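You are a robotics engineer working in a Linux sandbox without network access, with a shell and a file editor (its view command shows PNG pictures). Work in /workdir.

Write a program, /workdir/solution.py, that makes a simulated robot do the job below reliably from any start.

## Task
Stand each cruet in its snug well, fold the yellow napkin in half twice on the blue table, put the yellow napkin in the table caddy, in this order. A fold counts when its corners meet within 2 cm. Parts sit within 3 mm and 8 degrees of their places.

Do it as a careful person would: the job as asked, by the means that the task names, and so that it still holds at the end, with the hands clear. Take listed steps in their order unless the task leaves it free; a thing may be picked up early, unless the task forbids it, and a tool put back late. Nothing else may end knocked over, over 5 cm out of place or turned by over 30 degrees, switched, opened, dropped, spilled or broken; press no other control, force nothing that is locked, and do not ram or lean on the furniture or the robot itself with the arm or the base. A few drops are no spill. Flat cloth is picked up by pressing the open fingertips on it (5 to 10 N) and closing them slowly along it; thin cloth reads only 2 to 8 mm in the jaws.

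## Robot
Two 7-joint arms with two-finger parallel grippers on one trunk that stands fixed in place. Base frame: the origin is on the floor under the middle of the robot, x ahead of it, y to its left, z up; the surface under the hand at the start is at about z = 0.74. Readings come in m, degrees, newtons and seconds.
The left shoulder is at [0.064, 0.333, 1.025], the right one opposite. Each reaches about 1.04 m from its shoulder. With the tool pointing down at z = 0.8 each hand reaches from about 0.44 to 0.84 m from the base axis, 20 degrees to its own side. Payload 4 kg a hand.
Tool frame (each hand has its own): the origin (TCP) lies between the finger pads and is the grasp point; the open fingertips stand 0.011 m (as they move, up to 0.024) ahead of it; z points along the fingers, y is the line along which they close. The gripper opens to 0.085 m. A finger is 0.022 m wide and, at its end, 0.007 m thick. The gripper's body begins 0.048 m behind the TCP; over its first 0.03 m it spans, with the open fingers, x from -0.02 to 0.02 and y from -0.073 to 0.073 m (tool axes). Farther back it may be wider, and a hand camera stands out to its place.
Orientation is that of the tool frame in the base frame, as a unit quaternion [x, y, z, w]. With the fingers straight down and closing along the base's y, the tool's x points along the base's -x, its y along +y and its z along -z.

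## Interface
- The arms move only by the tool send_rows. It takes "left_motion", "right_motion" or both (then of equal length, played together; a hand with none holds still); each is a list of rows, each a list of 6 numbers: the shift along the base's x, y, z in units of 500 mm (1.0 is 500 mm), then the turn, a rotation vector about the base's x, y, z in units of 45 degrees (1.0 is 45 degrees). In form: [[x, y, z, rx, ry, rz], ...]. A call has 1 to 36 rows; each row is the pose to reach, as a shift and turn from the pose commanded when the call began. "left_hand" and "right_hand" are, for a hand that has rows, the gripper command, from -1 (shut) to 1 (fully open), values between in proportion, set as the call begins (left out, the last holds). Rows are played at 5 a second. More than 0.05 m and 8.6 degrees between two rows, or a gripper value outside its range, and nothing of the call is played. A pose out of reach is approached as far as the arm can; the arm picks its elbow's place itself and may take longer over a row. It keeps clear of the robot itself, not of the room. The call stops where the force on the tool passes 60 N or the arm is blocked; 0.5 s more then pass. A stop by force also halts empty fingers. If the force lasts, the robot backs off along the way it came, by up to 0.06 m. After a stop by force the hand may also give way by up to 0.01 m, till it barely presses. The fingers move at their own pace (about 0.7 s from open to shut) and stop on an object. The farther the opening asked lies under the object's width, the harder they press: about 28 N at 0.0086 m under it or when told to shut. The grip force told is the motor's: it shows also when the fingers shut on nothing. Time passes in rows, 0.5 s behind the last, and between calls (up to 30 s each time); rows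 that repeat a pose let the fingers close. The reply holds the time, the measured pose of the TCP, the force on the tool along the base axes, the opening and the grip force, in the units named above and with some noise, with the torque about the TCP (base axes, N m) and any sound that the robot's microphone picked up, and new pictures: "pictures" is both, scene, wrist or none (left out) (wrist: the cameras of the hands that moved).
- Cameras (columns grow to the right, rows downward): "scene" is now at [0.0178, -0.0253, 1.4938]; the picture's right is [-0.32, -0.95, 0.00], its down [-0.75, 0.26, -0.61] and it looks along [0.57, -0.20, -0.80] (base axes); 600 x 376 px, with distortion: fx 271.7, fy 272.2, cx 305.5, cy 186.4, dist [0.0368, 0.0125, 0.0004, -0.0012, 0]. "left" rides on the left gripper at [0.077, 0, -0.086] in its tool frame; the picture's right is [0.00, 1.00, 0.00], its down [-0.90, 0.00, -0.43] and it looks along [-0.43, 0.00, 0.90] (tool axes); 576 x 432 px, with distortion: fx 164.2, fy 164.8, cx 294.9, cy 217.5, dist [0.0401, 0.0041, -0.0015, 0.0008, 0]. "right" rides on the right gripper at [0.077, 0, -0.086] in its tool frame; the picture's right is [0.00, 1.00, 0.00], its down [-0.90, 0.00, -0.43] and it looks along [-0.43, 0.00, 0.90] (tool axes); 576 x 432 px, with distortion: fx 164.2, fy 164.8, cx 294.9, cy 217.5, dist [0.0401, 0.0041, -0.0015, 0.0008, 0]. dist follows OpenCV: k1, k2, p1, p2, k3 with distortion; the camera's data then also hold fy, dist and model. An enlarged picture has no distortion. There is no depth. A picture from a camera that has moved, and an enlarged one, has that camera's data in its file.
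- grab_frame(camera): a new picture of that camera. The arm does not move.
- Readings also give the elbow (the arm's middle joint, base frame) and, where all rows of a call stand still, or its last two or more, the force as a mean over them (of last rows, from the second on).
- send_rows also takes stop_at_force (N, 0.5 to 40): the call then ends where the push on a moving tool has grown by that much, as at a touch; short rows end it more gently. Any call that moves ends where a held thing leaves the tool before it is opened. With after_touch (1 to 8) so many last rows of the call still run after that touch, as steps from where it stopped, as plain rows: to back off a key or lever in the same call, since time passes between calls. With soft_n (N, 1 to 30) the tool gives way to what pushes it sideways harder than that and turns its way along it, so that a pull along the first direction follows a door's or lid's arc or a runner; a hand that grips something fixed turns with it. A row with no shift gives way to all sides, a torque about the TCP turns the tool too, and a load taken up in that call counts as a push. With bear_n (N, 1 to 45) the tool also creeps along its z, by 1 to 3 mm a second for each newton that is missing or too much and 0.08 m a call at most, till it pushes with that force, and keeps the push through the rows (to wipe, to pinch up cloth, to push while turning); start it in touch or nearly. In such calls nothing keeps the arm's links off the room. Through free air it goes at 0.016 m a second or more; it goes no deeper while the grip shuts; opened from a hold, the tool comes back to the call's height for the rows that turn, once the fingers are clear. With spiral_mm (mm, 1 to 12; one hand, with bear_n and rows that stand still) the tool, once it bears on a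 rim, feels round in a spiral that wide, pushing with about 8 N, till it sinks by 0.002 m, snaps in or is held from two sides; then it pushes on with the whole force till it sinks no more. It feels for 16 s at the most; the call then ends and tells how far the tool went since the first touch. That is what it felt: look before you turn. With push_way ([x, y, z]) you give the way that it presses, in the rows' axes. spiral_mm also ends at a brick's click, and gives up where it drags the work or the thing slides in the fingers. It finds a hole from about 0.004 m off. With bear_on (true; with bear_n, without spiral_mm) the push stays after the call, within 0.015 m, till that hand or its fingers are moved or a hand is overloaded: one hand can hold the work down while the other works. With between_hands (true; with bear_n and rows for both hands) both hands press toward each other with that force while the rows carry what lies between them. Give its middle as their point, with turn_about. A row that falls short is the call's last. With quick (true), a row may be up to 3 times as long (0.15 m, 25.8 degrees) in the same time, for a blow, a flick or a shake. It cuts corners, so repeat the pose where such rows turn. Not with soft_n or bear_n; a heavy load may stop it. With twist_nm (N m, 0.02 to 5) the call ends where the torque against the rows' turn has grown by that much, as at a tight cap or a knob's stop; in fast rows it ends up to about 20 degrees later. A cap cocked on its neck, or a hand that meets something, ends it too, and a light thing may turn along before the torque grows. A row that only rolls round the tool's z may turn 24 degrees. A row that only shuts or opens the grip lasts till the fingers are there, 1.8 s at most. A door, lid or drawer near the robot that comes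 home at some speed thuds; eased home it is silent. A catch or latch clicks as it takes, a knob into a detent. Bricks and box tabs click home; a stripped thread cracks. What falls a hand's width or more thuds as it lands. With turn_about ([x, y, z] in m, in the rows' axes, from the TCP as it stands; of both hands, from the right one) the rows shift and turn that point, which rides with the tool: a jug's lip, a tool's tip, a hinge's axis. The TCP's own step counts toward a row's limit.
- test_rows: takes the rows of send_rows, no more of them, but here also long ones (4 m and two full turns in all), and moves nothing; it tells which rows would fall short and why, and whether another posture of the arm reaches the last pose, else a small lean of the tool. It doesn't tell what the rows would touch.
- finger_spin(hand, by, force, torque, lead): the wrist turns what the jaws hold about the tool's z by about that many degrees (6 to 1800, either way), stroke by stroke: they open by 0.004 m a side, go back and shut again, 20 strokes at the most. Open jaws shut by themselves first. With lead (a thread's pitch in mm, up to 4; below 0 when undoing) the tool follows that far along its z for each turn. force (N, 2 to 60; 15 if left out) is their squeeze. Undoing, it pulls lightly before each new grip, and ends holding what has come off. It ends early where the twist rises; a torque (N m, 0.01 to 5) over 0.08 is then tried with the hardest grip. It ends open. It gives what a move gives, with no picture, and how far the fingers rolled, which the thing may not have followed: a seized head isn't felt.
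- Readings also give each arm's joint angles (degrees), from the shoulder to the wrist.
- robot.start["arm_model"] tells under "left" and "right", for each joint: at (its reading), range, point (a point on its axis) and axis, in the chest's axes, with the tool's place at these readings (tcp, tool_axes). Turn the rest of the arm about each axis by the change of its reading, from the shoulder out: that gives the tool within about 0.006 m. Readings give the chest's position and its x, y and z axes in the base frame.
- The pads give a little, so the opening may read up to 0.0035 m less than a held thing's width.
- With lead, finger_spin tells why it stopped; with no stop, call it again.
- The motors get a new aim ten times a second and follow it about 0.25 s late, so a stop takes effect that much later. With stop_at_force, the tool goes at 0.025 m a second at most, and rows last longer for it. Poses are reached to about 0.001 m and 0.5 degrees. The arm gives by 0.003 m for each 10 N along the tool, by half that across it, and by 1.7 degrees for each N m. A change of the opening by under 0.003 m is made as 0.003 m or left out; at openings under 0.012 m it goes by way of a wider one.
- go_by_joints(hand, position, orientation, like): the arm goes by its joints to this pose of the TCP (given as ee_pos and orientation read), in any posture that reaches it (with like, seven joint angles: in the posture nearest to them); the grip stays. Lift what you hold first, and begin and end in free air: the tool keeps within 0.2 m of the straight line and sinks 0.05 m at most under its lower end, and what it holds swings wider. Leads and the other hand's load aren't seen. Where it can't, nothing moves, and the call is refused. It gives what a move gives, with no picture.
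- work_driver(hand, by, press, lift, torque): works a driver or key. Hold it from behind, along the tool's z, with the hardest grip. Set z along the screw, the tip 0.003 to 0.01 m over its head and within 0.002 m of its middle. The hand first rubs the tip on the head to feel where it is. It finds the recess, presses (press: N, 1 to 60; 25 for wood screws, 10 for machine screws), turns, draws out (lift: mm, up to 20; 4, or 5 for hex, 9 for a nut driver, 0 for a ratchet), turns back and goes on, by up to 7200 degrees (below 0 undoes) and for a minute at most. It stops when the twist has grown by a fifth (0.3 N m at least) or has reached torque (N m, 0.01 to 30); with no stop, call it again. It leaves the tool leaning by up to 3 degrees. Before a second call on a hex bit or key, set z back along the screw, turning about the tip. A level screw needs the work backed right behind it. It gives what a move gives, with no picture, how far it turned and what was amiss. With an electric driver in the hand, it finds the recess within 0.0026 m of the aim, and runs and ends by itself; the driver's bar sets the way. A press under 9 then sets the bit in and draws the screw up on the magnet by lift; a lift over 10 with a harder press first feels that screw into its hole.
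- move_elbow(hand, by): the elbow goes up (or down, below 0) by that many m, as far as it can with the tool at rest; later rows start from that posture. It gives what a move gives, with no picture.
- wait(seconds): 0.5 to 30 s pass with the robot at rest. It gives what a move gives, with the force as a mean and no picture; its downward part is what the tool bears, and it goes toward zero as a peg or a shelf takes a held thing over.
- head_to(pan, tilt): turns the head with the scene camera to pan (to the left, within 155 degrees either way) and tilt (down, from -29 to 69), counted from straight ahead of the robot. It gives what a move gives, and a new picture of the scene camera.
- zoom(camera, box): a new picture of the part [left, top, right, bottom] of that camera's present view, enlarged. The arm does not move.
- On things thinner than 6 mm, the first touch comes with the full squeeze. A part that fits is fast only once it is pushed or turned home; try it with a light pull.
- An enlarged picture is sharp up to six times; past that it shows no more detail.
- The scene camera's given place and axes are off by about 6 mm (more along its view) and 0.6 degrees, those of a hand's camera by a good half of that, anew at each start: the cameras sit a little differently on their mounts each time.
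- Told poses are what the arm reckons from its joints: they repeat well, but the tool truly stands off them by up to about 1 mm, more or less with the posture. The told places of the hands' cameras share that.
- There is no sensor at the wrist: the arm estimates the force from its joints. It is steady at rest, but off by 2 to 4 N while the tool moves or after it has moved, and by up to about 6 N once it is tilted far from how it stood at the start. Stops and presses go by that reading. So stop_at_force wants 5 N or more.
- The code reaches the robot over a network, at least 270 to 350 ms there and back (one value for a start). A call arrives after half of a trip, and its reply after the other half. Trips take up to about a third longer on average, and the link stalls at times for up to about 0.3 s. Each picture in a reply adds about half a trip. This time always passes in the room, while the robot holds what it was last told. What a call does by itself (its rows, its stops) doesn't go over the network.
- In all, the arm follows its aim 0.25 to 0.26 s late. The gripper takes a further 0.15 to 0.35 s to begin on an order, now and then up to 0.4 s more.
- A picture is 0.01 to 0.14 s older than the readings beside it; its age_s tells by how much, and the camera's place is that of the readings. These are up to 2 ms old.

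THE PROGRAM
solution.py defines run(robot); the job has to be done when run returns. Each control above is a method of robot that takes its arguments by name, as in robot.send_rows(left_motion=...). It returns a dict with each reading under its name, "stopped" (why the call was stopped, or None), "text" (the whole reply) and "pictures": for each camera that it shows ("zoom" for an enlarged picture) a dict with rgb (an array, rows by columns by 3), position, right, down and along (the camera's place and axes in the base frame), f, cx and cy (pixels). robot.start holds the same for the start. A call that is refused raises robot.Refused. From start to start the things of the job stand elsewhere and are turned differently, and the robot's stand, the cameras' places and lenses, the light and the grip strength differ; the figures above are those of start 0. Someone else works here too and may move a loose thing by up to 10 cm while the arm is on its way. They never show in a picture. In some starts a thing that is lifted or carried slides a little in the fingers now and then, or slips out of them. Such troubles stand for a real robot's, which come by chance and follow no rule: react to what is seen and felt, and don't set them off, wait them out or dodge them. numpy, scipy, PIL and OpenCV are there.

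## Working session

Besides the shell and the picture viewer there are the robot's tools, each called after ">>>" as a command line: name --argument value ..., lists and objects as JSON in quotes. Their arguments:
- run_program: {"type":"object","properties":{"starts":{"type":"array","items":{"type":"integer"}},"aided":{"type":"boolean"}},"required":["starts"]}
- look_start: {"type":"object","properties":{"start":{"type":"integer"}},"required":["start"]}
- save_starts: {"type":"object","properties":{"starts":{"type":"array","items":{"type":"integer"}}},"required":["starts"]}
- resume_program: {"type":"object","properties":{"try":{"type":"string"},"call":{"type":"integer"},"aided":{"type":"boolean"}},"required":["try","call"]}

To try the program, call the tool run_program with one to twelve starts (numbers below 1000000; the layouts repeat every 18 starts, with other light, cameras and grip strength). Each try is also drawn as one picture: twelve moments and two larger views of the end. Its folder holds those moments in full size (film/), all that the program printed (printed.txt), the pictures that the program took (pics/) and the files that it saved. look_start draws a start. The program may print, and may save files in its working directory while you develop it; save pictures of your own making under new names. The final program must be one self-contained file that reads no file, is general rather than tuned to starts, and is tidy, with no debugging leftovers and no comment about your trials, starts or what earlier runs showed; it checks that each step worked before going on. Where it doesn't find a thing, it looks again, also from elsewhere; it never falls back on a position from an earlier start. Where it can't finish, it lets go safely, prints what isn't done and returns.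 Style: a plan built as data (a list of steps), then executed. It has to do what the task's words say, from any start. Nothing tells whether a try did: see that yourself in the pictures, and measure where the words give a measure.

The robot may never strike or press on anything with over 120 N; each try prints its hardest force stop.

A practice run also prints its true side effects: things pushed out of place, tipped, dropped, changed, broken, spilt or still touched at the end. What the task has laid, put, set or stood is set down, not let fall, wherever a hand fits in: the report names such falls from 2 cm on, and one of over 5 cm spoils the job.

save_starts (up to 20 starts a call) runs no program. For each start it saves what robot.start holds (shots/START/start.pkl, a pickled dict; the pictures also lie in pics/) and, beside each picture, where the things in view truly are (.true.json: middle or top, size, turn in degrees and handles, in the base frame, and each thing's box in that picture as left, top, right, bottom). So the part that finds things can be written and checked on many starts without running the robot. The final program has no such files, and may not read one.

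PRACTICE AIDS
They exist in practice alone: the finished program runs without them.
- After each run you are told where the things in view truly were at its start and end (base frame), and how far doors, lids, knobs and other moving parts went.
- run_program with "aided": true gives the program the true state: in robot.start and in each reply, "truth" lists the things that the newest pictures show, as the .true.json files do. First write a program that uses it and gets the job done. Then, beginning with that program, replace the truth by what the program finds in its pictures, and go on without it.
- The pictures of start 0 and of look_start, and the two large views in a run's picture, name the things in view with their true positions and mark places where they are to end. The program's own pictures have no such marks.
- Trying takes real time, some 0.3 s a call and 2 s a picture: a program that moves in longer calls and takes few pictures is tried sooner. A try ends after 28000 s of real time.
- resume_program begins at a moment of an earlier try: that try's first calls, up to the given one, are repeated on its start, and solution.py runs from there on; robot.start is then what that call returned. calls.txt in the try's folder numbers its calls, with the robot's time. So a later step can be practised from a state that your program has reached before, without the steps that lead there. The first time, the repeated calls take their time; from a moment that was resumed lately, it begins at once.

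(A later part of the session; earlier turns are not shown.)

```bash
cd /workdir; cp solution.py my/final_048.py; mkdir -p my/src_048; cp src/{core,dev,sight,seen,cruets,cloth,main}.py my/src_048/; sed -n 1,520p solution.py
```

```text
"""Stand six cruets in their wells, fold the napkin in half twice and lay it in the caddy.

Lengths are in metres and angles in degrees, in the robot's base frame. A pose is a pair of a
position and a rotation. The plan is a list of steps, built in `build_plan` and worked off in `run`.
"""
from collections import namedtuple
from contextlib import suppress
from itertools import product

import cv2
import numpy as np
from scipy import ndimage
from scipy.optimize import least_squares
from scipy.spatial.transform import Rotation

TABLE_Z = 0.74
UP = np.array([0.0, 0.0, 1.0])
HANDS = ("left", "right")
FULL_GAP = 0.085
WRIST_TO_TCP = 0.3095
WRIST_REACH = 0.70
HAND_CAMERA = np.array([0.077, 0.0, -0.086])
FREE_Z = 0.93


class Failure(Exception):
    """A step did not work; the message tells what was seen or felt."""


# ---------------------------------------------------------------- geometry

def heading(angle):
    """Level unit vector (or vectors) at `angle` from the base's x axis."""
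    a = np.radians(angle)
    return np.stack([np.cos(a), np.sin(a), np.zeros_like(a)], -1)


def toward(angle):
    return heading(angle)[..., :2]


def angle_of(v):
    return float(np.degrees(np.arctan2(v[1], v[0])))


def wrap(angle):
    return (angle + 180.0) % 360.0 - 180.0


def norm(v):
    return np.linalg.norm(v, axis=-1)


def unit(v):
    return v / np.maximum(norm(v), 1e-12)[..., None]


def at_height(p, z):
    return np.array([p[0], p[1], z], float)


def tool(yaw, tilt, roll=180.0):
    """Fingers down, leaning by `tilt` toward `yaw`; with roll 180 the camera leads."""
    return Rotation.from_euler("ZYZ", [yaw, 180.0 - tilt, roll], degrees=True)


def yaw_of(turn):
    return angle_of(turn.apply([1, 0, 0]))


def tilt_of(axis):
    """The tool's tilt at which a direction, given in tool axes, points straight up."""
    return angle_of((-axis[2], axis[0]))


def raised(pose, z):
    """The pose, lifted to height z if it is lower."""
    return at_height(pose[0], max(z, pose[0][2])), pose[1]


def viewpoint(target, distance, yaw, tilt, roll=180.0):
    """The pose in which a hand's camera sees `target` well clear of the fingers."""
    turn = tool(yaw, tilt, roll)
    return target - turn.apply(HAND_CAMERA + UP * distance), turn


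def tip_reach(gap):
    """How far the fingertips stand ahead of the TCP at this opening."""
    return 0.024 - 0.013 * (gap / FULL_GAP) ** 2


# ---------------------------------------------------------------- pictures

class View:
    """An enlarged, distortion-free picture with its pinhole camera."""

    def __init__(self, rgb, origin, axes, focal, centre):
        self.rgb, self.origin, self.axes, self.focal, self.centre = rgb, origin, axes, focal, centre

    def corrected(self, error):
        """The same picture with the camera shifted by error[:3] and turned by error[3:]."""
        axes = Rotation.from_rotvec(error[3:]).as_matrix() @ self.axes
        return View(self.rgb, self.origin + error[:3] @ self.axes, axes, self.focal, self.centre)

    def within(self, pose):
        """The same picture with its camera given in the frame of a pose."""
        back = pose[1].inv()
        return View(self.rgb, back.apply(self.origin - pose[0]), back.apply(self.axes), self.focal, self.centre)

    def coarse(self, point, cell):
        """The picture shrunk until a pixel is at least `cell` wide at the distance of `point`."""
        scale = min(1.0, norm(point - self.origin) / self.focal / cell)
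        rgb = cv2.resize(self.rgb, None, fx=scale, fy=scale, interpolation=cv2.INTER_AREA)
        return View(rgb, self.origin, self.axes, self.focal * scale, (self.centre + 0.5) * scale - 0.5)

    def pixels(self, points):
        d = (points - self.origin) @ self.axes.T
        return self.centre + self.focal * d[..., :2] / np.maximum(d[..., 2:], 1e-3)

    def inside(self, pixels, margin=2):
        size = np.array(self.rgb.shape[1::-1])
        return np.all((pixels >= margin) & (pixels < size - margin), -1)


def sample(image, pixels):
    """Values of an image at a two-dimensional array of pixel places."""
    return cv2.remap(image, pixels.astype(np.float32), None, cv2.INTER_LINEAR, borderMode=cv2.BORDER_REPLICATE)


# ---------------------------------------------------------------- the robot

class Arm:
    """Kinematics of one arm, from the robot's own model of it."""

    def __init__(self, start, hand):
        model, chest = start["arm_model"][hand], np.array(start["chest position"])
        self.side = 1 if hand == "left" else -1
        self.home = np.radians(model["at"])
        self.limits = np.array(model["range"])
        self.points = np.array(model["point"]) + chest
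        self.axes = unit(np.array(model["axis"]))
        self.tcp = np.array(model["tcp"]) + chest
        self.frame = Rotation.from_matrix(np.array(model["tool_axes"]).T).as_matrix()
        self.shoulder = self.points[1]

    def bearing(self, point):
        return angle_of(point - self.shoulder)

    def stretch(self, pose):
        """Distance of the wrist from the shoulder at this pose."""
        return norm(pose[0] - pose[1].apply(UP * WRIST_TO_TCP) - self.shoulder)

    def forward(self, joints):
        turn, shift, points, axes = np.eye(3), np.zeros(3), [], []
        for point, axis, change in zip(self.points, self.axes, joints - self.home):
            points.append(turn @ point + shift)
            axes.append(turn @ axis)
            step = cv2.Rodrigues(axes[-1] * change)[0]
            turn, shift = step @ turn, step @ (shift - points[-1]) + points[-1]
        return turn @ self.tcp + shift, turn @ self.frame, np.array(points), np.array(axes)

    def swivel(self, points):
        """How far the elbow leans outward from straight above the shoulder-wrist line."""
        line = unit(points[5] - points[1])
        aside = unit(np.cross(UP, line))
        elbow = points[3] - points[1]
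        return self.side * np.arctan2(elbow @ aside, elbow @ np.cross(line, aside))

    def solve(self, pose, swivel=20.0):
        """Joint angles for a pose with the elbow up, or None if there are none within the limits."""
        goal, frame, lean = pose[0], pose[1].as_matrix(), np.radians(swivel)
        toward = np.radians(self.bearing(goal - frame[:, 2] * WRIST_TO_TCP))
        joints = np.array([-self.side * toward - lean, 0.8, -lean, 1.3, lean, 0.9, 0.0])
        _, now, _, axes = self.forward(joints)
        d = now.T @ frame
        joints[6] = np.arctan2(d[1, 0] - d[0, 1], d[0, 0] + d[1, 1]) * np.sign(axes[6] @ now[:, 2])
        for _ in range(30):
            tcp, now, points, axes = self.forward(joints)
            turn = cv2.Rodrigues(frame @ now.T)[0].ravel()
            miss = np.r_[goal - tcp, 0.3 * turn, 0.1 * (lean - self.swivel(points))]
            if np.abs(miss).max() < 5e-4:
                angles = wrap(np.degrees(joints))
                free = (angles > self.limits[:, 0] + 4) & (angles < self.limits[:, 1] - 4)
                return angles if free.all() else None
            slopes = np.vstack([np.cross(axes, tcp - points).T, 0.3 * axes.T, np.zeros(7)])
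            for i in range(4):
                moved = points.copy()
                moved[i + 1:] += 1e-4 * np.cross(axes[i], points[i + 1:] - points[i])
                slopes[6, i] = 1e3 * (self.swivel(moved) - self.swivel(points))
            step = np.linalg.solve(slopes.T @ slopes + 1e-5 * np.eye(7), slopes.T @ miss)
            joints = joints + step * min(1.0, 0.4 / np.abs(step).max())
        return None


class Rig:
    """The robot with its latest readings: moves in base coordinates, and calibrated views."""

    def __init__(self, robot):
        self.robot, self.state = robot, robot.start
        self.arms = {hand: Arm(robot.start, hand) for hand in HANDS}
        self.lenses = {name: self.view_of(picture) for name, picture in robot.start["pictures"].items()}
        self.start_poses = {hand: self.pose(hand) for hand in HANDS}
        self.camera_errors = {name: np.zeros(6) for name in self.lenses}

    @staticmethod
    def view_of(picture):
        axes = np.array([picture["right"], picture["down"], picture["along"]], float)
        return View(picture["rgb"], np.array(picture["position"], float), axes, picture["f"],
                    np.array([picture["cx"], picture["cy"]]))

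    def call(self, name, **arguments):
        reply = getattr(self.robot, name)(**arguments)
        if "left_ee_pos" in reply:
            self.state = reply
        return reply

    def pose(self, hand):
        return np.array(self.state[hand + "_ee_pos"]), Rotation.from_quat(self.state[hand + "_orientation"])

    def gap(self, hand):
        return self.state[hand + "_finger_gap"]

    def follow(self, paths, step=0.04, grip=None, hold=1, **options):
        """Lead the hands together through their poses; returns why the robot stopped, if it did."""
        rows = {hand: [self.pose(hand)] for hand in paths}
        for goals in zip(*paths.values()):
            legs = [(rows[hand][-1], p - rows[hand][-1][0], (r * rows[hand][-1][1].inv()).as_rotvec())
                    for hand, (p, r) in zip(paths, goals)]
            count = int(max(max(norm(shift) / step, np.degrees(norm(turn)) / 7) for _, shift, turn in legs)) + 1
            for hand, ((p, r), shift, turn) in zip(paths, legs):
                rows[hand] += [(p + shift * k / count, Rotation.from_rotvec(turn * k / count) * r)
                               for k in range(1, count + 1)]
        rows = {hand: poses[1:] + poses[-1:] * hold for hand, poses in rows.items()}
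        for first in range(0, len(next(iter(rows.values()))), 36):
            if first and not all(self.arrived(hand, poses[first - 1], 0.01) for hand, poses in rows.items()):
                return "a hand fell short"
            arguments = dict(options)
            for hand, poses in rows.items():
                p0, r0 = self.pose(hand)
                arguments[hand + "_motion"] = [
                    np.r_[(p - p0) / 0.5, (r * r0.inv()).as_rotvec(degrees=True) / 45].tolist()
                    for p, r in poses[first:first + 36]]
                if grip is not None:
                    arguments[hand + "_hand"] = float(np.clip(2 * grip / FULL_GAP - 1, -1, 1))
            stopped = self.call("send_rows", **arguments)["stopped"]
            if stopped:
                return stopped
        return None

    def move(self, hand, *poses, **options):
        return self.follow({hand: poses}, **options)

    def shift(self, hand, by, **options):
        p, r = self.pose(hand)
        return self.move(hand, (p + by, r), **options)

    def grip(self, hand, gap):
        return self.shift(hand, np.zeros(3), grip=gap, hold=0)

    def arrived(self, hand, pose, within=0.005):
        p, r = self.pose(hand)
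        return norm(p - pose[0]) < within and np.degrees((r * pose[1].inv()).magnitude()) < 4

    def by_joints(self, hand, pose):
        """Go by the joints into a posture with the elbow up; tells whether the robot took one."""
        for swivel in (20, 0, 40, -20):
            joints = self.arms[hand].solve(pose, swivel)
            if joints is None:
                continue
            try:
                self.call("go_by_joints", hand=hand, position=pose[0].tolist(),
                          orientation=pose[1].as_quat().tolist(), like=joints.tolist())
                return True
            except self.robot.Refused:
                continue
        return False

    def swing(self, hand, pose):
        """Rise into free air, go by the joints to above the pose, if need be in two legs, and come down."""
        if self.pose(hand)[0][2] < FREE_Z - 0.02:
            self.move(hand, raised(self.pose(hand), FREE_Z), hold=0)
        above = raised(pose, FREE_Z)
        if not self.by_joints(hand, above) and self.arms[hand].solve(above) is not None:
            self.by_joints(hand, (at_height((self.pose(hand)[0] + above[0]) / 2, 1.02), tool(yaw_of(above[1]), 25)))
            self.by_joints(hand, above)
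        if not self.arrived(hand, pose):
            self.move(hand, above, pose)
        return self.arrived(hand, pose, 0.02)

    def turn_head(self, point):
        sight = point - self.lenses["scene"].origin
        tilt = float(np.degrees(np.arctan2(-sight[2], norm(sight[:2]))))
        reply = self.call("head_to", pan=angle_of(sight), tilt=min(tilt, 68.0))
        self.lenses["scene"] = self.view_of(reply["pictures"]["scene"])

    def camera(self, name):
        """The whole view of a camera from where it is now, without a picture."""
        lens = self.lenses[name]
        if name not in HANDS:
            return lens
        (p0, r0), (p, r) = self.start_poses[name], self.pose(name)
        turn = r * r0.inv()
        return View(lens.rgb, p + turn.apply(lens.origin - p0), turn.apply(lens.axes), lens.focal, lens.centre)

    def look(self, name, point, radius):
        """An enlarged picture of what lies within `radius` of a point."""
        whole = self.camera(name)
        size = np.array(whole.rgb.shape[1::-1])
        corners = whole.pixels(point + radius * np.vstack([heading(np.arange(0, 360, 45)), UP * 0.5]))
        low, high = corners.min(0), corners.max(0)
        half = size / 2 * np.clip(((high - low) / size).max(), 1 / 6, 1)
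        middle = np.clip((low + high) / 2, half, size - half)
        box = np.r_[middle - half, middle + half].round().astype(int).tolist()
        picture = self.call("zoom", camera=name, box=box)["pictures"]["zoom"]
        return self.view_of(picture).corrected(self.camera_errors[name])


# ---------------------------------------------------------------- edges

def tones(view):
    """The picture on a square-root scale, where edges in light and in shade weigh alike."""
    return cv2.GaussianBlur(np.sqrt(view.rgb.astype(np.float32) + 8), (0, 0), 0.9)


def find_edges(view, image, points, normals, span):
    """Search along each normal for an edge: any change of colour, or in one channel a darkening.

    Returns the pixels found, the normals in the picture scaled to metres, and which are clear.
    """
    steps = np.linspace(-span, span, 41)
    lines = view.pixels(points[:, None] + normals[:, None] * steps[:, None])
    across = (lines[:, -1] - lines[:, 0]) / (2 * span)
    slope = np.gradient(sample(image, lines), axis=1)
    slope = (norm(slope) if slope.ndim == 3 else -slope) / (norm(across)[:, None] * (steps[1] - steps[0]))
    slope = ndimage.gaussian_filter1d(slope, 1.0, axis=1)
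    best = (slope * (1 - 0.5 * (steps / span) ** 2)).argmax(1)
    rows = np.arange(len(points))
    clear = view.inside(lines).all(1) & (slope[rows, best] > 0.12) & (best > 1) & (best < len(steps) - 2)
    tangent = view.pixels(points + 1e-4 * np.cross(normals, unit(points - view.origin))) - view.pixels(points)
    square = unit(tangent[:, ::-1] * [1, -1])
    return lines[rows, best], square * norm(points - view.origin)[:, None] / view.focal, clear


def settle(misses, start, expected, spread):
    """Robust least squares on edge distances, with the result expected within `spread`."""
    def weighted(x):
        d = misses(x) / 0.0004
        return np.r_[d / (1 + d * d / 2) ** 0.35, (x - expected) / spread]
    return least_squares(weighted, start, x_scale=spread, max_nfev=25).x


# ---------------------------------------------------------------- the cruets

# `clarity` is the score of a good match for the cruet, and `well` its place along the caddy's row of wells.
Cruet = namedtuple("Cruet", "name diameter height necked colour clarity well")
CRUETS = (Cruet("herb", 0.021, 0.060, False, (62, 95, 45), 0.85, 0.1225),
          Cruet("pepper", 0.026, 0.066, False, (55, 44, 35), 0.9, 0.085),
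          Cruet("salt", 0.031, 0.072, False, (190, 175, 160), 1.1, 0.0425),
          Cruet("mustard", 0.036, 0.060, False, (125, 66, 33), 1.0, -0.005),
          Cruet("vinegar", 0.041, 0.095, True, (115, 40, 35), 0.95, -0.0575),
          Cruet("oil", 0.046, 0.105, True, (190, 138, 38), 0.95, -0.115))
STEEL, CORK = (185, 183, 182), (210, 155, 95)


class Stance(namedtuple("Stance", "foot axis")):
    """The middle of a cruet's foot, and the direction from there to its top."""

    def point(self, height):
        return self.foot + self.axis * height

    def upright(self):
        return self.axis[2] > 0.7

    def reversed(self, height):
        return Stance(self.point(height), -self.axis)


def profile(cruet):
    """Radius and height of the corners of a cruet's side, from the foot up."""
    r, h = cruet.diameter / 2, cruet.height
    neck, cap = [(r, h - 0.052), (0.008, h - 0.030), (0.008, h - 0.004), (0.0045, h)], [(r, h - 0.005), (0.003, h)]
    return np.array([(0, 0), (r, 0), *(neck if cruet.necked else cap), (0, h)])


def outline(cruet, stance, eye, spacing=0.003):
    """Points on the edges of a cruet as seen from `eye`, with normals square to the line of sight."""
    to_eye = eye - stance.foot
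    rise = to_eye @ stance.axis
    ahead = unit(to_eye - rise * stance.axis + 1e-9)
    aside, away = np.cross(stance.axis, ahead), to_eye @ ahead
    corners = profile(cruet)
    faces = unit(np.diff(corners, axis=0)[:, ::-1] * [1, -1])
    marks = []
    for low, high, (out, up) in zip(corners[1:-2], corners[2:-1], faces[1:-1]):
        for r, h in np.linspace(low, high, int(norm(high - low) / spacing) + 2)[1:-1]:
            cosine = (r - up / out * (rise - h)) / max(away, 1e-6)
            if abs(cosine) < 1:
                marks += [(r, h, side * np.arccos(cosine), out, up) for side in (1, -1)]
    for i, ((r, h), below, above) in enumerate(zip(corners[1:-1], faces[:-1], faces[1:])):
        if below[0] * above[1] - below[1] * above[0] <= 0:
            continue
        for angle in np.linspace(-np.pi, np.pi, int(2 * np.pi * r / spacing), endpoint=False):
            sight = np.array([away * np.cos(angle) - r, rise - h])
            cap_rim = i == 1 and not cruet.necked and above @ sight > 0
            if cap_rim or (below @ sight) * (above @ sight) < 0:
                marks.append((r, h, angle, *unit(sight[::-1] * [1, -1])))
    r, h, angle, out, up = np.array(marks).T[..., None]
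    radial = np.cos(angle) * ahead + np.sin(angle) * aside
    return stance.foot + r * radial + h * stance.axis, out * radial + up * stance.axis


def edge_field(view):
    """Edge direction as a doubled angle, its length near 1 on clear edges and near 0 elsewhere."""
    image = tones(view)
    dx, dy = (cv2.Sobel(image, -1, *order, scale=1 / 8) for order in ((1, 0), (0, 1)))
    xx, yy, xy = (cv2.GaussianBlur((a * b).sum(-1), (0, 0), 0.8) for a, b in ((dx, dx), (dy, dy), (dx, dy)))
    return np.dstack([xx - yy, 2 * xy]) / (xx + yy + 0.3 ** 2)[..., None]


def outline_scores(view, field, cruet, stance, shifts):
    """How well the outline lies on edges of the picture, for each shift of the cruet."""
    points, normals = outline(cruet, stance, view.origin, 0.005)
    along = view.pixels(points + 1e-4 * np.cross(normals, unit(points - view.origin))) - view.pixels(points)
    angle = 2 * np.arctan2(along[:, 0], -along[:, 1])
    pixels = view.pixels(points + shifts[:, None])
    agree = (sample(field, pixels) * np.stack([np.cos(angle), np.sin(angle)], -1)).sum(-1)
    return np.where(view.inside(pixels), agree, 0).mean(1)


def likeness(rgb, colour):
    """1 where a colour is met, falling toward 0 with a different tint or a very different brightness."""
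    seen, wanted = rgb.astype(float) + 8, np.array(colour) + 8.0
    tint = seen / seen.sum(-1, keepdims=True) - wanted / wanted.sum()
    return np.exp(-(norm(tint) / 0.09) ** 2 - (np.log(seen.max(-1) / wanted.max()) / 0.8) ** 2)


def facing_side(view, stance, angles):
    """Directions square to a cruet's axis, at these angles from the one toward the camera."""
    to_eye = view.origin - stance.foot
    ahead = unit(to_eye - (to_eye @ stance.axis) * stance.axis + 1e-9)
    return Rotation.from_rotvec(np.radians(angles)[:, None] * stance.axis).apply(ahead)


def side_colours(view, cruet, stance, heights):
    """The colours across the side of a cruet that faces the camera, a row for each height."""
    view, around = view.coarse(stance.foot, 0.0008), facing_side(view, stance, np.linspace(-50, 50, 7))
    points = stance.point(heights[:, None, None]) + around * cruet.diameter / 2
    return sample(view.rgb, view.pixels(points)).astype(float)


def cap_likeness(views, cruet, stance):
    """How much a match shows a steel cap: an even grey band, and changes of colour at rim, groove and foot."""
    h, scores = cruet.height, []
    parts = np.linspace((h - 0.0115, h - 0.009, h - 0.018, -0.004), (h - 0.0075, h - 0.002, h - 0.010, 0.004), 9).T
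    for view in views:
        colours = np.array([side_colours(view, cruet, stance, heights) + 8 for heights in parts])
        band, rim, groove, foot = np.median(norm(np.ptp(np.sqrt(colours), axis=1)), axis=1)
        grey = np.exp(-(norm(colours[0] / colours[0].sum(-1, keepdims=True) - 1 / 3) / 0.05) ** 2).mean()
        scores.append(grey * groove * (rim * foot) ** 0.5 / (1 + band))
    return np.mean(scores)


def by_its_cap(views, cruet, stance):
    """A match for a lying cruet, slid along and if need be reversed until its cap is where the views show one."""
    views = [view.coarse(stance.foot, 0.0008) for view in views]
    ways = [Stance(way.point(shift), way.axis)
            for way in (stance, stance.reversed(cruet.height)) for shift in np.arange(-0.016, 0.017, 0.002)]
    return max(ways, key=lambda way: cap_likeness(views, cruet, way))


def wrong_colour(views, cruet, stance):
    """Whether a match looks like one of the napkin's rolled folds, which have the outline of a cruet."""
    heights = np.linspace(0.012, cruet.height - (0.045 if cruet.necked else 0.017), 12)
    rgb = np.array([side_colours(view, cruet, stance, heights) for view in views])
    if cruet.name in ("herb", "oil"):
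        return likeness(rgb, cruet.colour).mean() < 0.06
    green, blue = (rgb[..., 1] + 8) / (rgb[..., 0] + 8), (rgb[..., 2] + 8) / (rgb[..., 0] + 8)
    return np.mean((green > 0.8) & (green - blue > 0.25)) > 0.13


def colour_scores(view, cruet, stance, shifts):
    """How well body and stopper show their colours, for each shift of the cruet."""
    around, r, h = facing_side(view, stance, [-35, 0, 35]), cruet.diameter / 2, cruet.height
    body = [(r, 0.03), (0.7 * r, h - 0.042)] if cruet.necked else [(r, 0.015), (r, 0.033)]
    stopper = [(0.007, h - 0.004)] if cruet.necked else [(0.8 * r, h - 0.004)]
    scores = []
    for marks, colour in ((body, cruet.colour), (stopper, CORK if cruet.necked else STEEL)):
        points = np.vstack([stance.foot + around * out + stance.axis * up for out, up in marks])
        pixels = view.pixels(points + shifts[:, None])
        scores.append((likeness(sample(view.rgb, pixels), colour) * view.inside(pixels)).mean(1))
    return 0.6 * scores[0] + 0.4 * scores[1]


def match_scores(views, fields, cruet, stance, shifts):
    outlines = [outline_scores(view, field, cruet, stance, shifts) for view, field in zip(views, fields)]
    return np.mean(outlines, 0) + 0.5 * np.mean([colour_scores(view, cruet, stance, shifts) for view in views], 0)


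def match_score(views, cruet, stance):
    views = [view.coarse(stance.foot, 0.0009) for view in views]
    return match_scores(views, [edge_field(view) for view in views], cruet, stance, np.zeros((1, 3)))[0]


def spot_cruet(views, cruet, chart, z, axes=(UP,), count=4):
    """The best matches on the chart for a cruet with its foot at height z, as (score, stance)."""
    views = [view.coarse(at_height(chart.xy.mean((0, 1)), z), 0.0009) for view in views]
    fields, block, matches = [edge_field(view) for view in views], int(0.07 / chart.cell), []
    bare = np.all([blueness(chart.draw(view, z + 0.02)[0]) > 0.1 for view in views], 0)
    for axis in axes:
        scores = np.zeros(bare.shape)
        for i, j in np.ndindex(*(-(-np.array(bare.shape) // block))):
            part = np.s_[i * block:(i + 1) * block, j * block:(j + 1) * block]
            if bare[part].all():
                continue
            middle = chart.xy[part].mean((0, 1))
            shifts = np.pad((chart.xy[part] - middle).reshape(-1, 2), ((0, 0), (0, 1)))
            stance = Stance(at_height(middle, z), axis)
            scores[part] = match_scores(views, fields, cruet, stance, shifts).reshape(scores[part].shape)
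        peaks = np.argwhere((scores == ndimage.maximum_filter(scores, int(0.02 / chart.cell))) & (scores > 0.3))
        matches += [(scores[tuple(index)], Stance(chart.place(index, z), axis)) for index in peaks]
```

>>> run_program --starts '[442,443,444,445,446,447,448,449,450,451,452,453]'

```text
start 442: the program ran to its end; ended at 817 s after 314 calls; force stops 0; side effects: none; picture: runs/048_start442/film.png
truly, at the start (base frame, m): table caddy middle [0.622, -0.005, 0.753], turned -94.0 degrees; oil cruet middle [0.727, -0.587, 0.798], turned 83.0 degrees; vinegar cruet middle [0.711, -0.664, 0.793], turned -89.0 degrees; mustard cruet middle [0.645, -0.617, 0.776], turned 98.0 degrees; salt cruet middle [0.644, -0.681, 0.782], turned -34.0 degrees; pepper cruet middle [0.55, -0.586, 0.779], turned -89.0 degrees; herb cruet middle [0.489, -0.598, 0.77], turned -150.0 degrees; yellow napkin middle [0.616, -0.415, 0.751], its own corners [[0.705, -0.239, 0.742], [0.566, -0.279, 0.741], [0.564, -0.583, 0.75], [0.684, -0.545, 0.748]], 44% lying open; blue table top [0.813, -0.31, 0.74], turned -90.0 degrees; table caddy top [0.588, -0.003, 0.747], turned -94.0 degrees; cork tray middle [0.631, -0.625, 0.747], turned -89.0 degrees
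truly, at the end (base frame, m): table caddy middle [0.622, -0.005, 0.753], turned -94.0 degrees; oil cruet middle [0.745, 0.103, 0.799], turned 153.0 degrees; vinegar cruet middle [0.74, 0.046, 0.794], turned -3.0 degrees; mustard cruet middle [0.737, -0.007, 0.777], turned -155.0 degrees; salt cruet middle [0.734, -0.054, 0.783], turned 90.0 degrees; pepper cruet middle [0.73, -0.096, 0.78], turned 12.0 degrees; herb cruet middle [0.727, -0.134, 0.777], turned -101.0 degrees; yellow napkin middle [0.582, 0.0, 0.751], its own corners [[0.51, 0.092, 0.748], [0.511, 0.081, 0.748], [0.515, 0.085, 0.75], [0.508, 0.087, 0.749]], 27% lying open; blue table top [0.813, -0.31, 0.74], turned -90.0 degrees; table caddy top [0.588, -0.003, 0.747], turned -94.0 degrees
truly, parts that move: radio tuning knob turns from 0 (shut) to 270 (open) degrees: 0 at the start, 0 to 0 on the way, 0 at the end; radio volume knob turns from 0 (shut) to 270 (open) degrees: 0 at the start, 0 to 0 on the way, 0 at the end
Done: the cruets stand in their wells and the folded napkin lies in the caddy.

start 443: the program ran to its end; ended at 774 s after 294 calls; force stops 0; side effects: none; picture: runs/048_start443/film.png
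truly, at the start (base frame, m): table caddy middle [0.618, -0.042, 0.753], turned -177.0 degrees; oil cruet middle [0.68, -0.695, 0.798], turned -93.0 degrees; vinegar cruet middle [0.658, -0.792, 0.793], turned -32.0 degrees; mustard cruet middle [0.575, -0.707, 0.776], turned 85.0 degrees; salt cruet middle [0.574, -0.759, 0.782], turned 64.0 degrees; pepper cruet middle [0.499, -0.668, 0.779], turned -146.0 degrees; herb cruet middle [0.481, -0.79, 0.776], turned 4.0 degrees; yellow napkin middle [0.602, -0.414, 0.749], its own corners [[0.707, -0.247, 0.741], [0.564, -0.273, 0.741], [0.477, -0.578, 0.741], [0.649, -0.547, 0.741]], 47% lying open; blue table top [0.763, -0.36, 0.74], turned -90.0 degrees; table caddy top [0.617, -0.009, 0.747], turned -177.0 degrees; cork tray middle [0.598, -0.73, 0.747], turned -93.0 degrees
truly, at the end (base frame, m): table caddy middle [0.618, -0.042, 0.753], turned -177.0 degrees; oil cruet middle [0.74, -0.151, 0.799], turned -28.0 degrees; vinegar cruet middle [0.683, -0.153, 0.794], turned 15.0 degrees; mustard cruet middle [0.629, -0.156, 0.777], turned 148.0 degrees; salt cruet middle [0.582, -0.158, 0.783], turned 142.0 degrees; pepper cruet middle [0.539, -0.161, 0.78], turned -98.0 degrees; herb cruet middle [0.503, -0.163, 0.777], turned 72.0 degrees; yellow napkin middle [0.608, -0.009, 0.75], its own corners [[0.524, 0.071, 0.748], [0.525, 0.065, 0.748], [0.529, 0.069, 0.752], [0.524, 0.063, 0.749]], 27% lying open; blue table top [0.763, -0.36, 0.74], turned -90.0 degrees; table caddy top [0.617, -0.009, 0.747], turned -177.0 degrees; cork tray middle [0.598, -0.73, 0.747], turned -93.0 degrees
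truly, parts that move: radio tuning knob turns from 0 (shut) to 270 (open) degrees: 0 at the start, 0 to 0 on the way, 0 at the end
stand cruet 4 of 6 in its well: the mustard cruet is no longer where it was
Done: the cruets stand in their wells and the folded napkin lies in the caddy.

start 444: the program ran to its end; ended at 2177 s after 559 calls; force stops 0; side effects: none; picture: runs/048_start444/film.png
truly, at the start (base frame, m): table caddy middle [0.613, -0.018, 0.753], turned -91.0 degrees; oil cruet middle [0.714, -0.583, 0.798], turned -84.0 degrees; vinegar cruet middle [0.723, -0.663, 0.793], turned -84.0 degrees; mustard cruet middle [0.557, -0.594, 0.776], turned 136.0 degrees; salt cruet middle [0.664, -0.678, 0.782], turned 102.0 degrees; pepper cruet middle [0.485, -0.643, 0.773], turned 59.0 degrees; herb cruet middle [0.597, -0.686, 0.776], turned 21.0 degrees; yellow napkin middle [0.652, -0.364, 0.749], its own corners [[0.757, -0.197, 0.741], [0.615, -0.223, 0.741], [0.527, -0.528, 0.741], [0.7, -0.497, 0.741]], 47% lying open; blue table top [0.813, -0.31, 0.74], turned -90.0 degrees; table caddy top [0.579, -0.017, 0.747], turned -91.0 degrees; cork tray middle [0.639, -0.632, 0.747], turned -84.0 degrees
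truly, at the end (base frame, m): table caddy middle [0.608, -0.022, 0.753], turned -93.0 degrees; oil cruet middle [0.729, 0.088, 0.799], turned -10.0 degrees; vinegar cruet middle [0.726, 0.031, 0.794], turned 48.0 degrees; mustard cruet middle [0.724, -0.021, 0.777], turned -117.0 degrees; salt cruet middle [0.721, -0.069, 0.783], turned -152.0 degrees; pepper cruet middle [0.72, -0.11, 0.78], turned 173.0 degrees; herb cruet middle [0.718, -0.148, 0.777], turned 69.0 degrees; yellow napkin middle [0.565, -0.024, 0.75], its own corners [[0.487, 0.062, 0.749], [0.488, 0.054, 0.748], [0.49, 0.059, 0.751], [0.486, 0.053, 0.75]], 27% lying open; blue table top [0.813, -0.31, 0.74], turned -90.0 degrees; table caddy top [0.575, -0.021, 0.747], turned -93.0 degrees
truly, parts that move: radio tuning knob turns from 0 (shut) to 270 (open) degrees: 0 at the start, 0 to 0 on the way, 0 at the end; radio volume knob turns from 0 (shut) to 270 (open) degrees: 0 at the start, 0 to 0 on the way, 0 at the end
stand cruet 3 of 6 in its well: the salt cruet is not seen in its well
stand cruet 3 of 6 in its well: not found: salt
stand cruet 3 of 6 in its well: not found: salt
stand cruet 3 of 6 in its well: not found: salt
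stand cruet 3 of 6 in its well: not found: salt
stand cruet 3 of 6 in its well: not found: salt
Done: the cruets stand in their wells and the folded napkin lies in the caddy.

start 445: the program ran to its end; ended at 826 s after 320 calls; force stops 0; side effects: none; picture: runs/048_start445/film.png
truly, at the start (base frame, m): table caddy middle [0.68, 0.06, 0.753], turned -176.0 degrees; oil cruet middle [0.71, -0.559, 0.798], turned 120.0 degrees; vinegar cruet middle [0.723, -0.652, 0.793], turned -74.0 degrees; mustard cruet middle [0.645, -0.597, 0.776], turned 153.0 degrees; salt cruet middle [0.618, -0.677, 0.782], turned 63.0 degrees; pepper cruet middle [0.539, -0.689, 0.779], turned -7.0 degrees; herb cruet middle [0.536, -0.56, 0.77], turned -141.0 degrees; yellow napkin middle [0.666, -0.368, 0.749], its own corners [[0.773, -0.203, 0.741], [0.632, -0.226, 0.741], [0.539, -0.53, 0.741], [0.71, -0.503, 0.741]], 47% lying open; blue table top [0.813, -0.26, 0.74], turned -90.0 degrees; table caddy top [0.677, 0.094, 0.747], turned -176.0 degrees; cork tray middle [0.635, -0.635, 0.747], turned -74.0 degrees
truly, at the end (base frame, m): table caddy middle [0.68, 0.06, 0.753], turned -176.0 degrees; oil cruet middle [0.805, -0.045, 0.799], turned 175.0 degrees; vinegar cruet middle [0.748, -0.05, 0.794], turned -15.0 degrees; mustard cruet middle [0.695, -0.053, 0.777], turned -156.0 degrees; salt cruet middle [0.648, -0.057, 0.783], turned 109.0 degrees; pepper cruet middle [0.605, -0.06, 0.78], turned 41.0 degrees; herb cruet middle [0.567, -0.063, 0.777], turned -89.0 degrees; yellow napkin middle [0.664, 0.097, 0.75], its own corners [[0.581, 0.174, 0.749], [0.584, 0.167, 0.748], [0.585, 0.174, 0.752], [0.579, 0.171, 0.75]], 28%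 lying open; blue table top [0.813, -0.26, 0.74], turned -90.0 degrees; table caddy top [0.677, 0.094, 0.747], turned -176.0 degrees
truly, parts that move: radio tuning knob turns from 0 (shut) to 270 (open) degrees: 0 at the start, 0 to 0 on the way, 0 at the end
stand cruet 4 of 6 in its well: the mustard cruet is no longer where it was
stand cruet 5 of 6 in its well: the vinegar cruet slipped out of the fingers
Done: the cruets stand in their wells and the folded napkin lies in the caddy.

start 446: the program ran to its end; ended at 749 s after 290 calls; force stops 0; side effects: none; picture: runs/048_start446/film.png
truly, at the start (base frame, m): table caddy middle [0.674, 0.017, 0.753], turned -99.0 degrees; oil cruet middle [0.716, -0.596, 0.798], turned -82.0 degrees; vinegar cruet middle [0.727, -0.675, 0.793], turned -82.0 degrees; mustard cruet middle [0.637, -0.607, 0.776], turned -82.0 degrees; salt cruet middle [0.668, -0.69, 0.782], turned -122.0 degrees; pepper cruet middle [0.529, -0.606, 0.779], turned -109.0 degrees; herb cruet middle [0.608, -0.692, 0.776], turned -157.0 degrees; yellow napkin middle [0.649, -0.391, 0.749], its own corners [[0.748, -0.221, 0.741], [0.6, -0.252, 0.741], [0.534, -0.561, 0.741], [0.7, -0.521, 0.741]], 47% lying open; blue table top [0.813, -0.31, 0.74], turned -90.0 degrees; table caddy top [0.641, 0.022, 0.747], turned -99.0 degrees; cork tray middle [0.642, -0.647, 0.747], turned -82.0 degrees
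truly, at the end (base frame, m): table caddy middle [0.674, 0.017, 0.753], turned -99.0 degrees; oil cruet middle [0.806, 0.112, 0.799], turned -15.0 degrees; vinegar cruet middle [0.797, 0.056, 0.794], turned -15.0 degrees; mustard cruet middle [0.789, 0.004, 0.777], turned 20.0 degrees; salt cruet middle [0.781, -0.042, 0.783], turned -24.0 degrees; pepper cruet middle [0.775, -0.084, 0.78], turned -5.0 degrees; herb cruet middle [0.769, -0.122, 0.777], turned -108.0 degrees; yellow napkin middle [0.633, 0.026, 0.75], its own corners [[0.567, 0.118, 0.749], [0.569, 0.112, 0.748], [0.573, 0.12, 0.752], [0.567, 0.115, 0.75]], 27% lying open; blue table top [0.813, -0.31, 0.74], turned -90.0 degrees; table caddy top [0.641, 0.022, 0.747], turned -99.0 degrees
truly, parts that move: radio tuning knob turns from 0 (shut) to 270 (open) degrees: 0 at the start, 0 to 0 on the way, 0 at the end; radio volume knob turns from 0 (shut) to 270 (open) degrees: 0 at the start, 0 to 0 on the way, 0 at the end; right buffet top drawer slides from 0 (shut) to 290 (open) mm: 0 at the start, 0 to 0 on the way, 0 at the end
Done: the cruets stand in their wells and the folded napkin lies in the caddy.

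start 447: the program ran to its end; ended at 729 s after 284 calls; force stops 0; side effects: none; picture: runs/048_start447/film.png
truly, at the start (base frame, m): table caddy middle [0.616, 0.079, 0.753], turned 82.0 degrees; oil cruet middle [0.708, -0.57, 0.798], turned -90.0 degrees; vinegar cruet middle [0.723, -0.654, 0.793], turned -103.0 degrees; mustard cruet middle [0.628, -0.57, 0.776], turned -90.0 degrees; salt cruet middle [0.628, -0.65, 0.782], turned -90.0 degrees; pepper cruet middle [0.582, -0.668, 0.779], turned -164.0 degrees; herb cruet middle [0.729, -0.512, 0.77], turned -23.0 degrees; yellow napkin middle [0.652, -0.314, 0.749], its own corners [[0.757, -0.147, 0.741], [0.614, -0.173, 0.741], [0.527, -0.478, 0.741], [0.699, -0.447, 0.741]], 47% lying open; blue table top [0.813, -0.26, 0.74], turned -90.0 degrees; table caddy top [0.649, 0.075, 0.747], turned 82.0 degrees
truly, at the end (base frame, m): table caddy middle [0.616, 0.079, 0.753], turned 82.0 degrees; oil cruet middle [0.486, -0.02, 0.799], turned -3.0 degrees; vinegar cruet middle [0.493, 0.037, 0.794], turned -42.0 degrees; mustard cruet middle [0.5, 0.09, 0.777], turned -9.0 degrees; salt cruet middle [0.507, 0.137, 0.783], turned 5.0 degrees; pepper cruet middle [0.513, 0.179, 0.78], turned -88.0 degrees; herb cruet middle [0.518, 0.216, 0.777], turned 97.0 degrees; yellow napkin middle [0.64, 0.071, 0.753], its own corners [[0.547, 0.005, 0.749], [0.556, 0.006, 0.748], [0.549, 0.008, 0.752], [0.551, 0.004, 0.749]], 26% lying open; blue table top [0.813, -0.26, 0.74], turned -90.0 degrees; table caddy top [0.649, 0.075, 0.747], turned 82.0 degrees
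truly, parts that move: radio tuning knob turns from 0 (shut) to 270 (open) degrees: 0 at the start, 0 to 0 on the way, 0 at the end; radio volume knob turns from 0 (shut) to 270 (open) degrees: 0 at the start, 0 to 0 on the way, 0 at the end
Done: the cruets stand in their wells and the folded napkin lies in the caddy.

start 448: the program ran to its end; ended at 831 s after 323 calls; force stops 0; side effects: none; picture: runs/048_start448/film.png
truly, at the start (base frame, m): table caddy middle [0.675, 0.058, 0.753], turned -94.0 degrees; oil cruet middle [0.681, -0.556, 0.798], turned 163.0 degrees; vinegar cruet middle [0.506, -0.625, 0.793], turned -167.0 degrees; mustard cruet middle [0.629, -0.636, 0.776], turned 45.0 degrees; salt cruet middle [0.711, -0.656, 0.782], turned -11.0 degrees; pepper cruet middle [0.553, -0.599, 0.779], turned -162.0 degrees; herb cruet middle [0.586, -0.686, 0.776], turned 111.0 degrees; yellow napkin middle [0.643, -0.352, 0.749], its own corners [[0.76, -0.193, 0.741], [0.618, -0.208, 0.741], [0.506, -0.505, 0.741], [0.681, -0.489, 0.741]], 48% lying open; blue table top [0.813, -0.26, 0.74], turned -90.0 degrees; table caddy top [0.642, 0.06, 0.747], turned -94.0 degrees; cork tray middle [0.624, -0.639, 0.747], turned -68.0 degrees
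truly, at the end (base frame, m): table caddy middle [0.675, 0.058, 0.753], turned -94.0 degrees; oil cruet middle [0.798, 0.167, 0.799], turned -173.0 degrees; vinegar cruet middle [0.794, 0.108, 0.794], turned -102.0 degrees; mustard cruet middle [0.791, 0.057, 0.777], turned 161.0 degrees; salt cruet middle [0.788, 0.01, 0.783], turned 65.0 degrees; pepper cruet middle [0.785, -0.032, 0.78], turned -95.0 degrees; herb cruet middle [0.783, -0.07, 0.777], turned 174.0 degrees; yellow napkin middle [0.63, 0.06, 0.75], its own corners [[0.556, 0.15, 0.749], [0.558, 0.144, 0.748], [0.559, 0.147, 0.752], [0.556, 0.143, 0.75]], 27% lying open; blue table top [0.813, -0.26, 0.74], turned -90.0 degrees; table caddy top [0.642, 0.06, 0.747], turned -94.0 degrees
truly, parts that move: radio tuning knob turns from 0 (shut) to 270 (open) degrees: 0 at the start, 0 to 0 on the way, 0 at the end; radio volume knob turns from 0 (shut) to 270 (open) degrees: 0 at the start, 0 to 0 on the way, 0 at the end; right buffet top drawer slides from 0 (shut) to 290 (open) mm: 0 at the start, 0 to 0 on the way, 0 at the end
stand cruet 5 of 6 in its well: the mustard cruet has shifted in the fingers
Done: the cruets stand in their wells and the folded napkin lies in the caddy.

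start 449: the program ran to its end; ended at 795 s after 307 calls; force stops 0; side effects: none; picture: runs/048_start449/film.png
truly, at the start (base frame, m): table caddy middle [0.618, -0.039, 0.753], turned -88.0 degrees; oil cruet middle [0.644, -0.66, 0.798], turned 138.0 degrees; vinegar cruet middle [0.633, -0.754, 0.793], turned -94.0 degrees; mustard cruet middle [0.559, -0.649, 0.776], turned 108.0 degrees; salt cruet middle [0.561, -0.745, 0.782], turned -131.0 degrees; pepper cruet middle [0.508, -0.721, 0.779], turned -143.0 degrees; herb cruet middle [0.453, -0.772, 0.776], turned -128.0 degrees; yellow napkin middle [0.604, -0.452, 0.749], its own corners [[0.685, -0.273, 0.742], [0.538, -0.323, 0.741], [0.554, -0.621, 0.741], [0.671, -0.573, 0.741]], 46% lying open; blue table top [0.763, -0.36, 0.74], turned -90.0 degrees; table caddy top [0.585, -0.04, 0.747], turned -88.0 degrees; cork tray middle [0.555, -0.709, 0.747], turned -94.0 degrees
truly, at the end (base frame, m): table caddy middle [0.618, -0.039, 0.753], turned -88.0 degrees; oil cruet middle [0.729, 0.081, 0.799], turned -129.0 degrees; vinegar cruet middle [0.731, 0.023, 0.794], turned 21.0 degrees; mustard cruet middle [0.734, -0.028, 0.777], turned -131.0 degrees; salt cruet middle [0.736, -0.076, 0.783], turned -2.0 degrees; pepper cruet middle [0.737, -0.118, 0.78], turned -17.0 degrees; herb cruet middle [0.739, -0.156, 0.777], turned -66.0 degrees; yellow napkin middle [0.58, -0.035, 0.75], its own corners [[0.497, 0.044, 0.749], [0.499, 0.038, 0.748], [0.501, 0.044, 0.75], [0.497, 0.04, 0.749]], 27% lying open; blue table top [0.763, -0.36, 0.74], turned -90.0 degrees; table caddy top [0.585, -0.04, 0.747], turned -88.0 degrees; cork tray middle [0.555, -0.709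, 0.747], turned -94.0 degrees
truly, parts that move: radio tuning knob turns from 0 (shut) to 270 (open) degrees: 0 at the start, 0 to 0 on the way, 0 at the end; radio volume knob turns from 0 (shut) to 270 (open) degrees: 0 at the start, 0 to 0 on the way, 0 at the end; right buffet top drawer slides from 0 (shut) to 290 (open) mm: 0 at the start, 0 to 0 on the way, 0 at the end
Done: the cruets stand in their wells and the folded napkin lies in the caddy.

start 450: the program ran to its end; ended at 975 s after 382 calls; force stops 0; side effects: none; picture: runs/048_start450/film.png
truly, at the start (base frame, m): table caddy middle [0.61, 0.027, 0.753], turned -91.0 degrees; oil cruet middle [0.687, -0.572, 0.798], turned 10.0 degrees; vinegar cruet middle [0.732, -0.641, 0.793], turned -144.0 degrees; mustard cruet middle [0.613, -0.571, 0.776], turned 31.0 degrees; salt cruet middle [0.618, -0.639, 0.782], turned -41.0 degrees; pepper cruet middle [0.552, -0.595, 0.779], turned -15.0 degrees; herb cruet middle [0.484, -0.691, 0.77], turned -21.0 degrees; yellow napkin middle [0.66, -0.337, 0.749], its own corners [[0.79, -0.19, 0.741], [0.648, -0.19, 0.741], [0.512, -0.48, 0.741], [0.683, -0.477, 0.741]], 48% lying open; blue table top [0.813, -0.26, 0.74], turned -90.0 degrees; table caddy top [0.577, 0.028, 0.747], turned -91.0 degrees; cork tray middle [0.628, -0.61, 0.747], turned -90.0 degrees
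truly, at the end (base frame, m): table caddy middle [0.61, 0.027, 0.753], turned -91.0 degrees; oil cruet middle [0.729, 0.14, 0.799], turned 83.0 degrees; vinegar cruet middle [0.728, 0.083, 0.794], turned 67.0 degrees; mustard cruet middle [0.726, 0.031, 0.777], turned 142.0 degrees; salt cruet middle [0.723, -0.017, 0.783], turned 93.0 degrees; pepper cruet middle [0.724, -0.06, 0.78], turned 96.0 degrees; herb cruet middle [0.724, -0.097, 0.777], turned 38.0 degrees; yellow napkin middle [0.569, 0.032, 0.75], its own corners [[0.489, 0.117, 0.748], [0.497, 0.113, 0.748], [0.495, 0.115, 0.753], [0.493, 0.115, 0.749]], 26% lying open; blue table top [0.813, -0.26, 0.74], turned -90.0 degrees; table caddy top [0.577, 0.028, 0.747], turned -91.0 degrees
truly, parts that move: radio tuning knob turns from 0 (shut) to 270 (open) degrees: 0 at the start, 0 to 0 on the way, 0 at the end; radio volume knob turns from 0 (shut) to 270 (open) degrees: 0 at the start, 0 to 0 on the way, 0 at the end
stand cruet 5 of 6 in its well: the vinegar cruet slipped out of the fingers
stand cruet 5 of 6 in its well: the hand does not get the vinegar cruet over its place
stand cruet 5 of 6 in its well: the vinegar cruet slipped out of the fingers
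Done: the cruets stand in their wells and the folded napkin lies in the caddy.

start 451: the program ran to its end; ended at 773 s after 285 calls; force stops 0; side effects: none; picture: runs/048_start451/film.png
truly, at the start (base frame, m): table caddy middle [0.687, 0.048, 0.753], turned 0.0 degrees; oil cruet middle [0.695, -0.572, 0.798], turned -94.0 degrees; vinegar cruet middle [0.69, -0.652, 0.793], turned -94.0 degrees; mustard cruet middle [0.616, -0.566, 0.776], turned -94.0 degrees; salt cruet middle [0.643, -0.623, 0.782], turned -2.0 degrees; pepper cruet middle [0.538, -0.601, 0.779], turned -118.0 degrees; herb cruet middle [0.567, -0.671, 0.776], turned 74.0 degrees; yellow napkin middle [0.655, -0.335, 0.749], its own corners [[0.786, -0.19, 0.741], [0.643, -0.19, 0.741], [0.507, -0.478, 0.741], [0.679, -0.474, 0.741]], 47% lying open; blue table top [0.813, -0.26, 0.74], turned -90.0 degrees; table caddy top [0.687, 0.015, 0.747], turned 0.0 degrees; cork tray middle [0.613, -0.606, 0.747], turned -94.0 degrees
truly, at the end (base frame, m): table caddy middle [0.687, 0.048, 0.753], turned 0.0 degrees; oil cruet middle [0.572, 0.163, 0.799], turned -49.0 degrees; vinegar cruet middle [0.629, 0.163, 0.794], turned -75.0 degrees; mustard cruet middle [0.681, 0.163, 0.777], turned -53.0 degrees; salt cruet middle [0.729, 0.164, 0.783], turned 51.0 degrees; pepper cruet middle [0.772, 0.163, 0.78], turned -85.0 degrees; herb cruet middle [0.808, 0.163, 0.777], turned 137.0 degrees; yellow napkin middle [0.674, 0.02, 0.75], its own corners [[0.595, 0.105, 0.748], [0.597, 0.094, 0.748], [0.599, 0.103, 0.751], [0.595, 0.102, 0.749]], 27% lying open; blue table top [0.813, -0.26, 0.74], turned -90.0 degrees; table caddy top [0.687, 0.015,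 0.747], turned 0.0 degrees
truly, parts that move: radio tuning knob turns from 0 (shut) to 270 (open) degrees: 0 at the start, 0 to 0 on the way, 0 at the end; radio volume knob turns from 0 (shut) to 270 (open) degrees: 0 at the start, 0 to 0 on the way, 0 at the end; right buffet top drawer slides from 0 (shut) to 290 (open) mm: 0 at the start, 0 to 0 on the way, 0 at the end
Done: the cruets stand in their wells and the folded napkin lies in the caddy.

start 452: the program ran to its end; ended at 812 s after 316 calls; force stops 0; side effects: none; picture: runs/048_start452/film.png
truly, at the start (base frame, m): table caddy middle [0.612, -0.044, 0.753], turned -88.0 degrees; oil cruet middle [0.665, -0.692, 0.798], turned -123.0 degrees; vinegar cruet middle [0.677, -0.759, 0.793], turned -2.0 degrees; mustard cruet middle [0.578, -0.67, 0.776], turned -90.0 degrees; salt cruet middle [0.429, -0.674, 0.776], turned -113.0 degrees; pepper cruet middle [0.487, -0.761, 0.779], turned -2.0 degrees; herb cruet middle [0.598, -0.734, 0.776], turned -51.0 degrees; yellow napkin middle [0.559, -0.448, 0.749], its own corners [[0.651, -0.274, 0.741], [0.508, -0.31, 0.741], [0.45, -0.62, 0.741], [0.617, -0.576, 0.741]], 47% lying open; blue table top [0.763, -0.36, 0.74], turned -90.0 degrees; table caddy top [0.579, -0.046, 0.747], turned -88.0 degrees
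truly, at the end (base frame, m): table caddy middle [0.612, -0.044, 0.753], turned -88.0 degrees; oil cruet middle [0.724, 0.076, 0.799], turned -31.0 degrees; vinegar cruet middle [0.726, 0.019, 0.794], turned 62.0 degrees; mustard cruet middle [0.727, -0.033, 0.777], turned 25.0 degrees; salt cruet middle [0.728, -0.081, 0.783], turned 15.0 degrees; pepper cruet middle [0.73, -0.123, 0.78], turned 125.0 degrees; herb cruet middle [0.732, -0.162, 0.777], turned 0.0 degrees; yellow napkin middle [0.567, -0.041, 0.75], its own corners [[0.484, 0.039, 0.749], [0.487, 0.03, 0.748], [0.49, 0.039, 0.751], [0.485, 0.038, 0.75]], 26% lying open; blue table top [0.763, -0.36, 0.74], turned -90.0 degrees; table caddy top [0.579, -0.045, 0.747], turned -88.0 degrees; cork tray middle [0.578, -0.71, 0.747], turned -90.0 degrees
truly, parts that move: radio tuning knob turns from 0 (shut) to 270 (open) degrees: 0 at the start, 0 to 0 on the way, 0 at the end; radio volume knob turns from 0 (shut) to 270 (open) degrees: 0 at the start, 0 to 0 on the way, 0 at the end; right buffet top drawer slides from 0 (shut) to 290 (open) mm: 0 at the start, 0 to 0 on the way, 0 at the end
stand cruet 4 of 6 in its well: the mustard cruet slipped out of the fingers
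Done: the cruets stand in their wells and the folded napkin lies in the caddy.

start 453: the program ran to its end; ended at 788 s after 308 calls; force stops 0; side effects: none; picture: runs/048_start453/film.png
truly, at the start (base frame, m): table caddy middle [0.658, -0.036, 0.753], turned 12.0 degrees; oil cruet middle [0.679, -0.676, 0.798], turned -97.0 degrees; vinegar cruet middle [0.659, -0.766, 0.793], turned -76.0 degrees; mustard cruet middle [0.6, -0.666, 0.776], turned -97.0 degrees; salt cruet middle [0.505, -0.65, 0.782], turned -77.0 degrees; pepper cruet middle [0.628, -0.609, 0.773], turned 49.0 degrees; herb cruet middle [0.511, -0.736, 0.776], turned -97.0 degrees; yellow napkin middle [0.602, -0.414, 0.749], its own corners [[0.707, -0.247, 0.741], [0.564, -0.273, 0.741], [0.477, -0.578, 0.741], [0.649, -0.547, 0.741]], 47% lying open; blue table top [0.763, -0.36, 0.74], turned -90.0 degrees; table caddy top [0.665, -0.068, 0.747], turned 12.0 degrees
truly, at the end (base frame, m): table caddy middle [0.658, -0.036, 0.753], turned 12.0 degrees; oil cruet middle [0.52, 0.052, 0.799], turned -31.0 degrees; vinegar cruet middle [0.576, 0.065, 0.794], turned -13.0 degrees; mustard cruet middle [0.628, 0.076, 0.777], turned -29.0 degrees; salt cruet middle [0.674, 0.087, 0.783], turned -13.0 degrees; pepper cruet middle [0.716, 0.095, 0.78], turned 113.0 degrees; herb cruet middle [0.752, 0.104, 0.777], turned -23.0 degrees; yellow napkin middle [0.653, -0.067, 0.75], its own corners [[0.556, -0.005, 0.749], [0.561, -0.011, 0.748], [0.559, -0.006, 0.752], [0.557, -0.013, 0.749]], 27% lying open; blue table top [0.763, -0.36, 0.74], turned -90.0 degrees; table caddy top [0.665, -0.068, 0.747], turned 12.0 degrees; cork tray middle [0.595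, -0.706, 0.747], turned -97.0 degrees
truly, parts that move: radio tuning knob turns from 0 (shut) to 270 (open) degrees: 0 at the start, 0 to 0 on the way, 0 at the end; radio volume knob turns from 0 (shut) to 270 (open) degrees: 0 at the start, 0 to 0 on the way, 0 at the end; right buffet top drawer slides from 0 (shut) to 290 (open) mm: 0 at the start, 0 to 0 on the way, 0 at the end
stand cruet 6 of 6 in its well: the oil cruet slipped out of the fingers
Done: the cruets stand in their wells and the folded napkin lies in the caddy.
```

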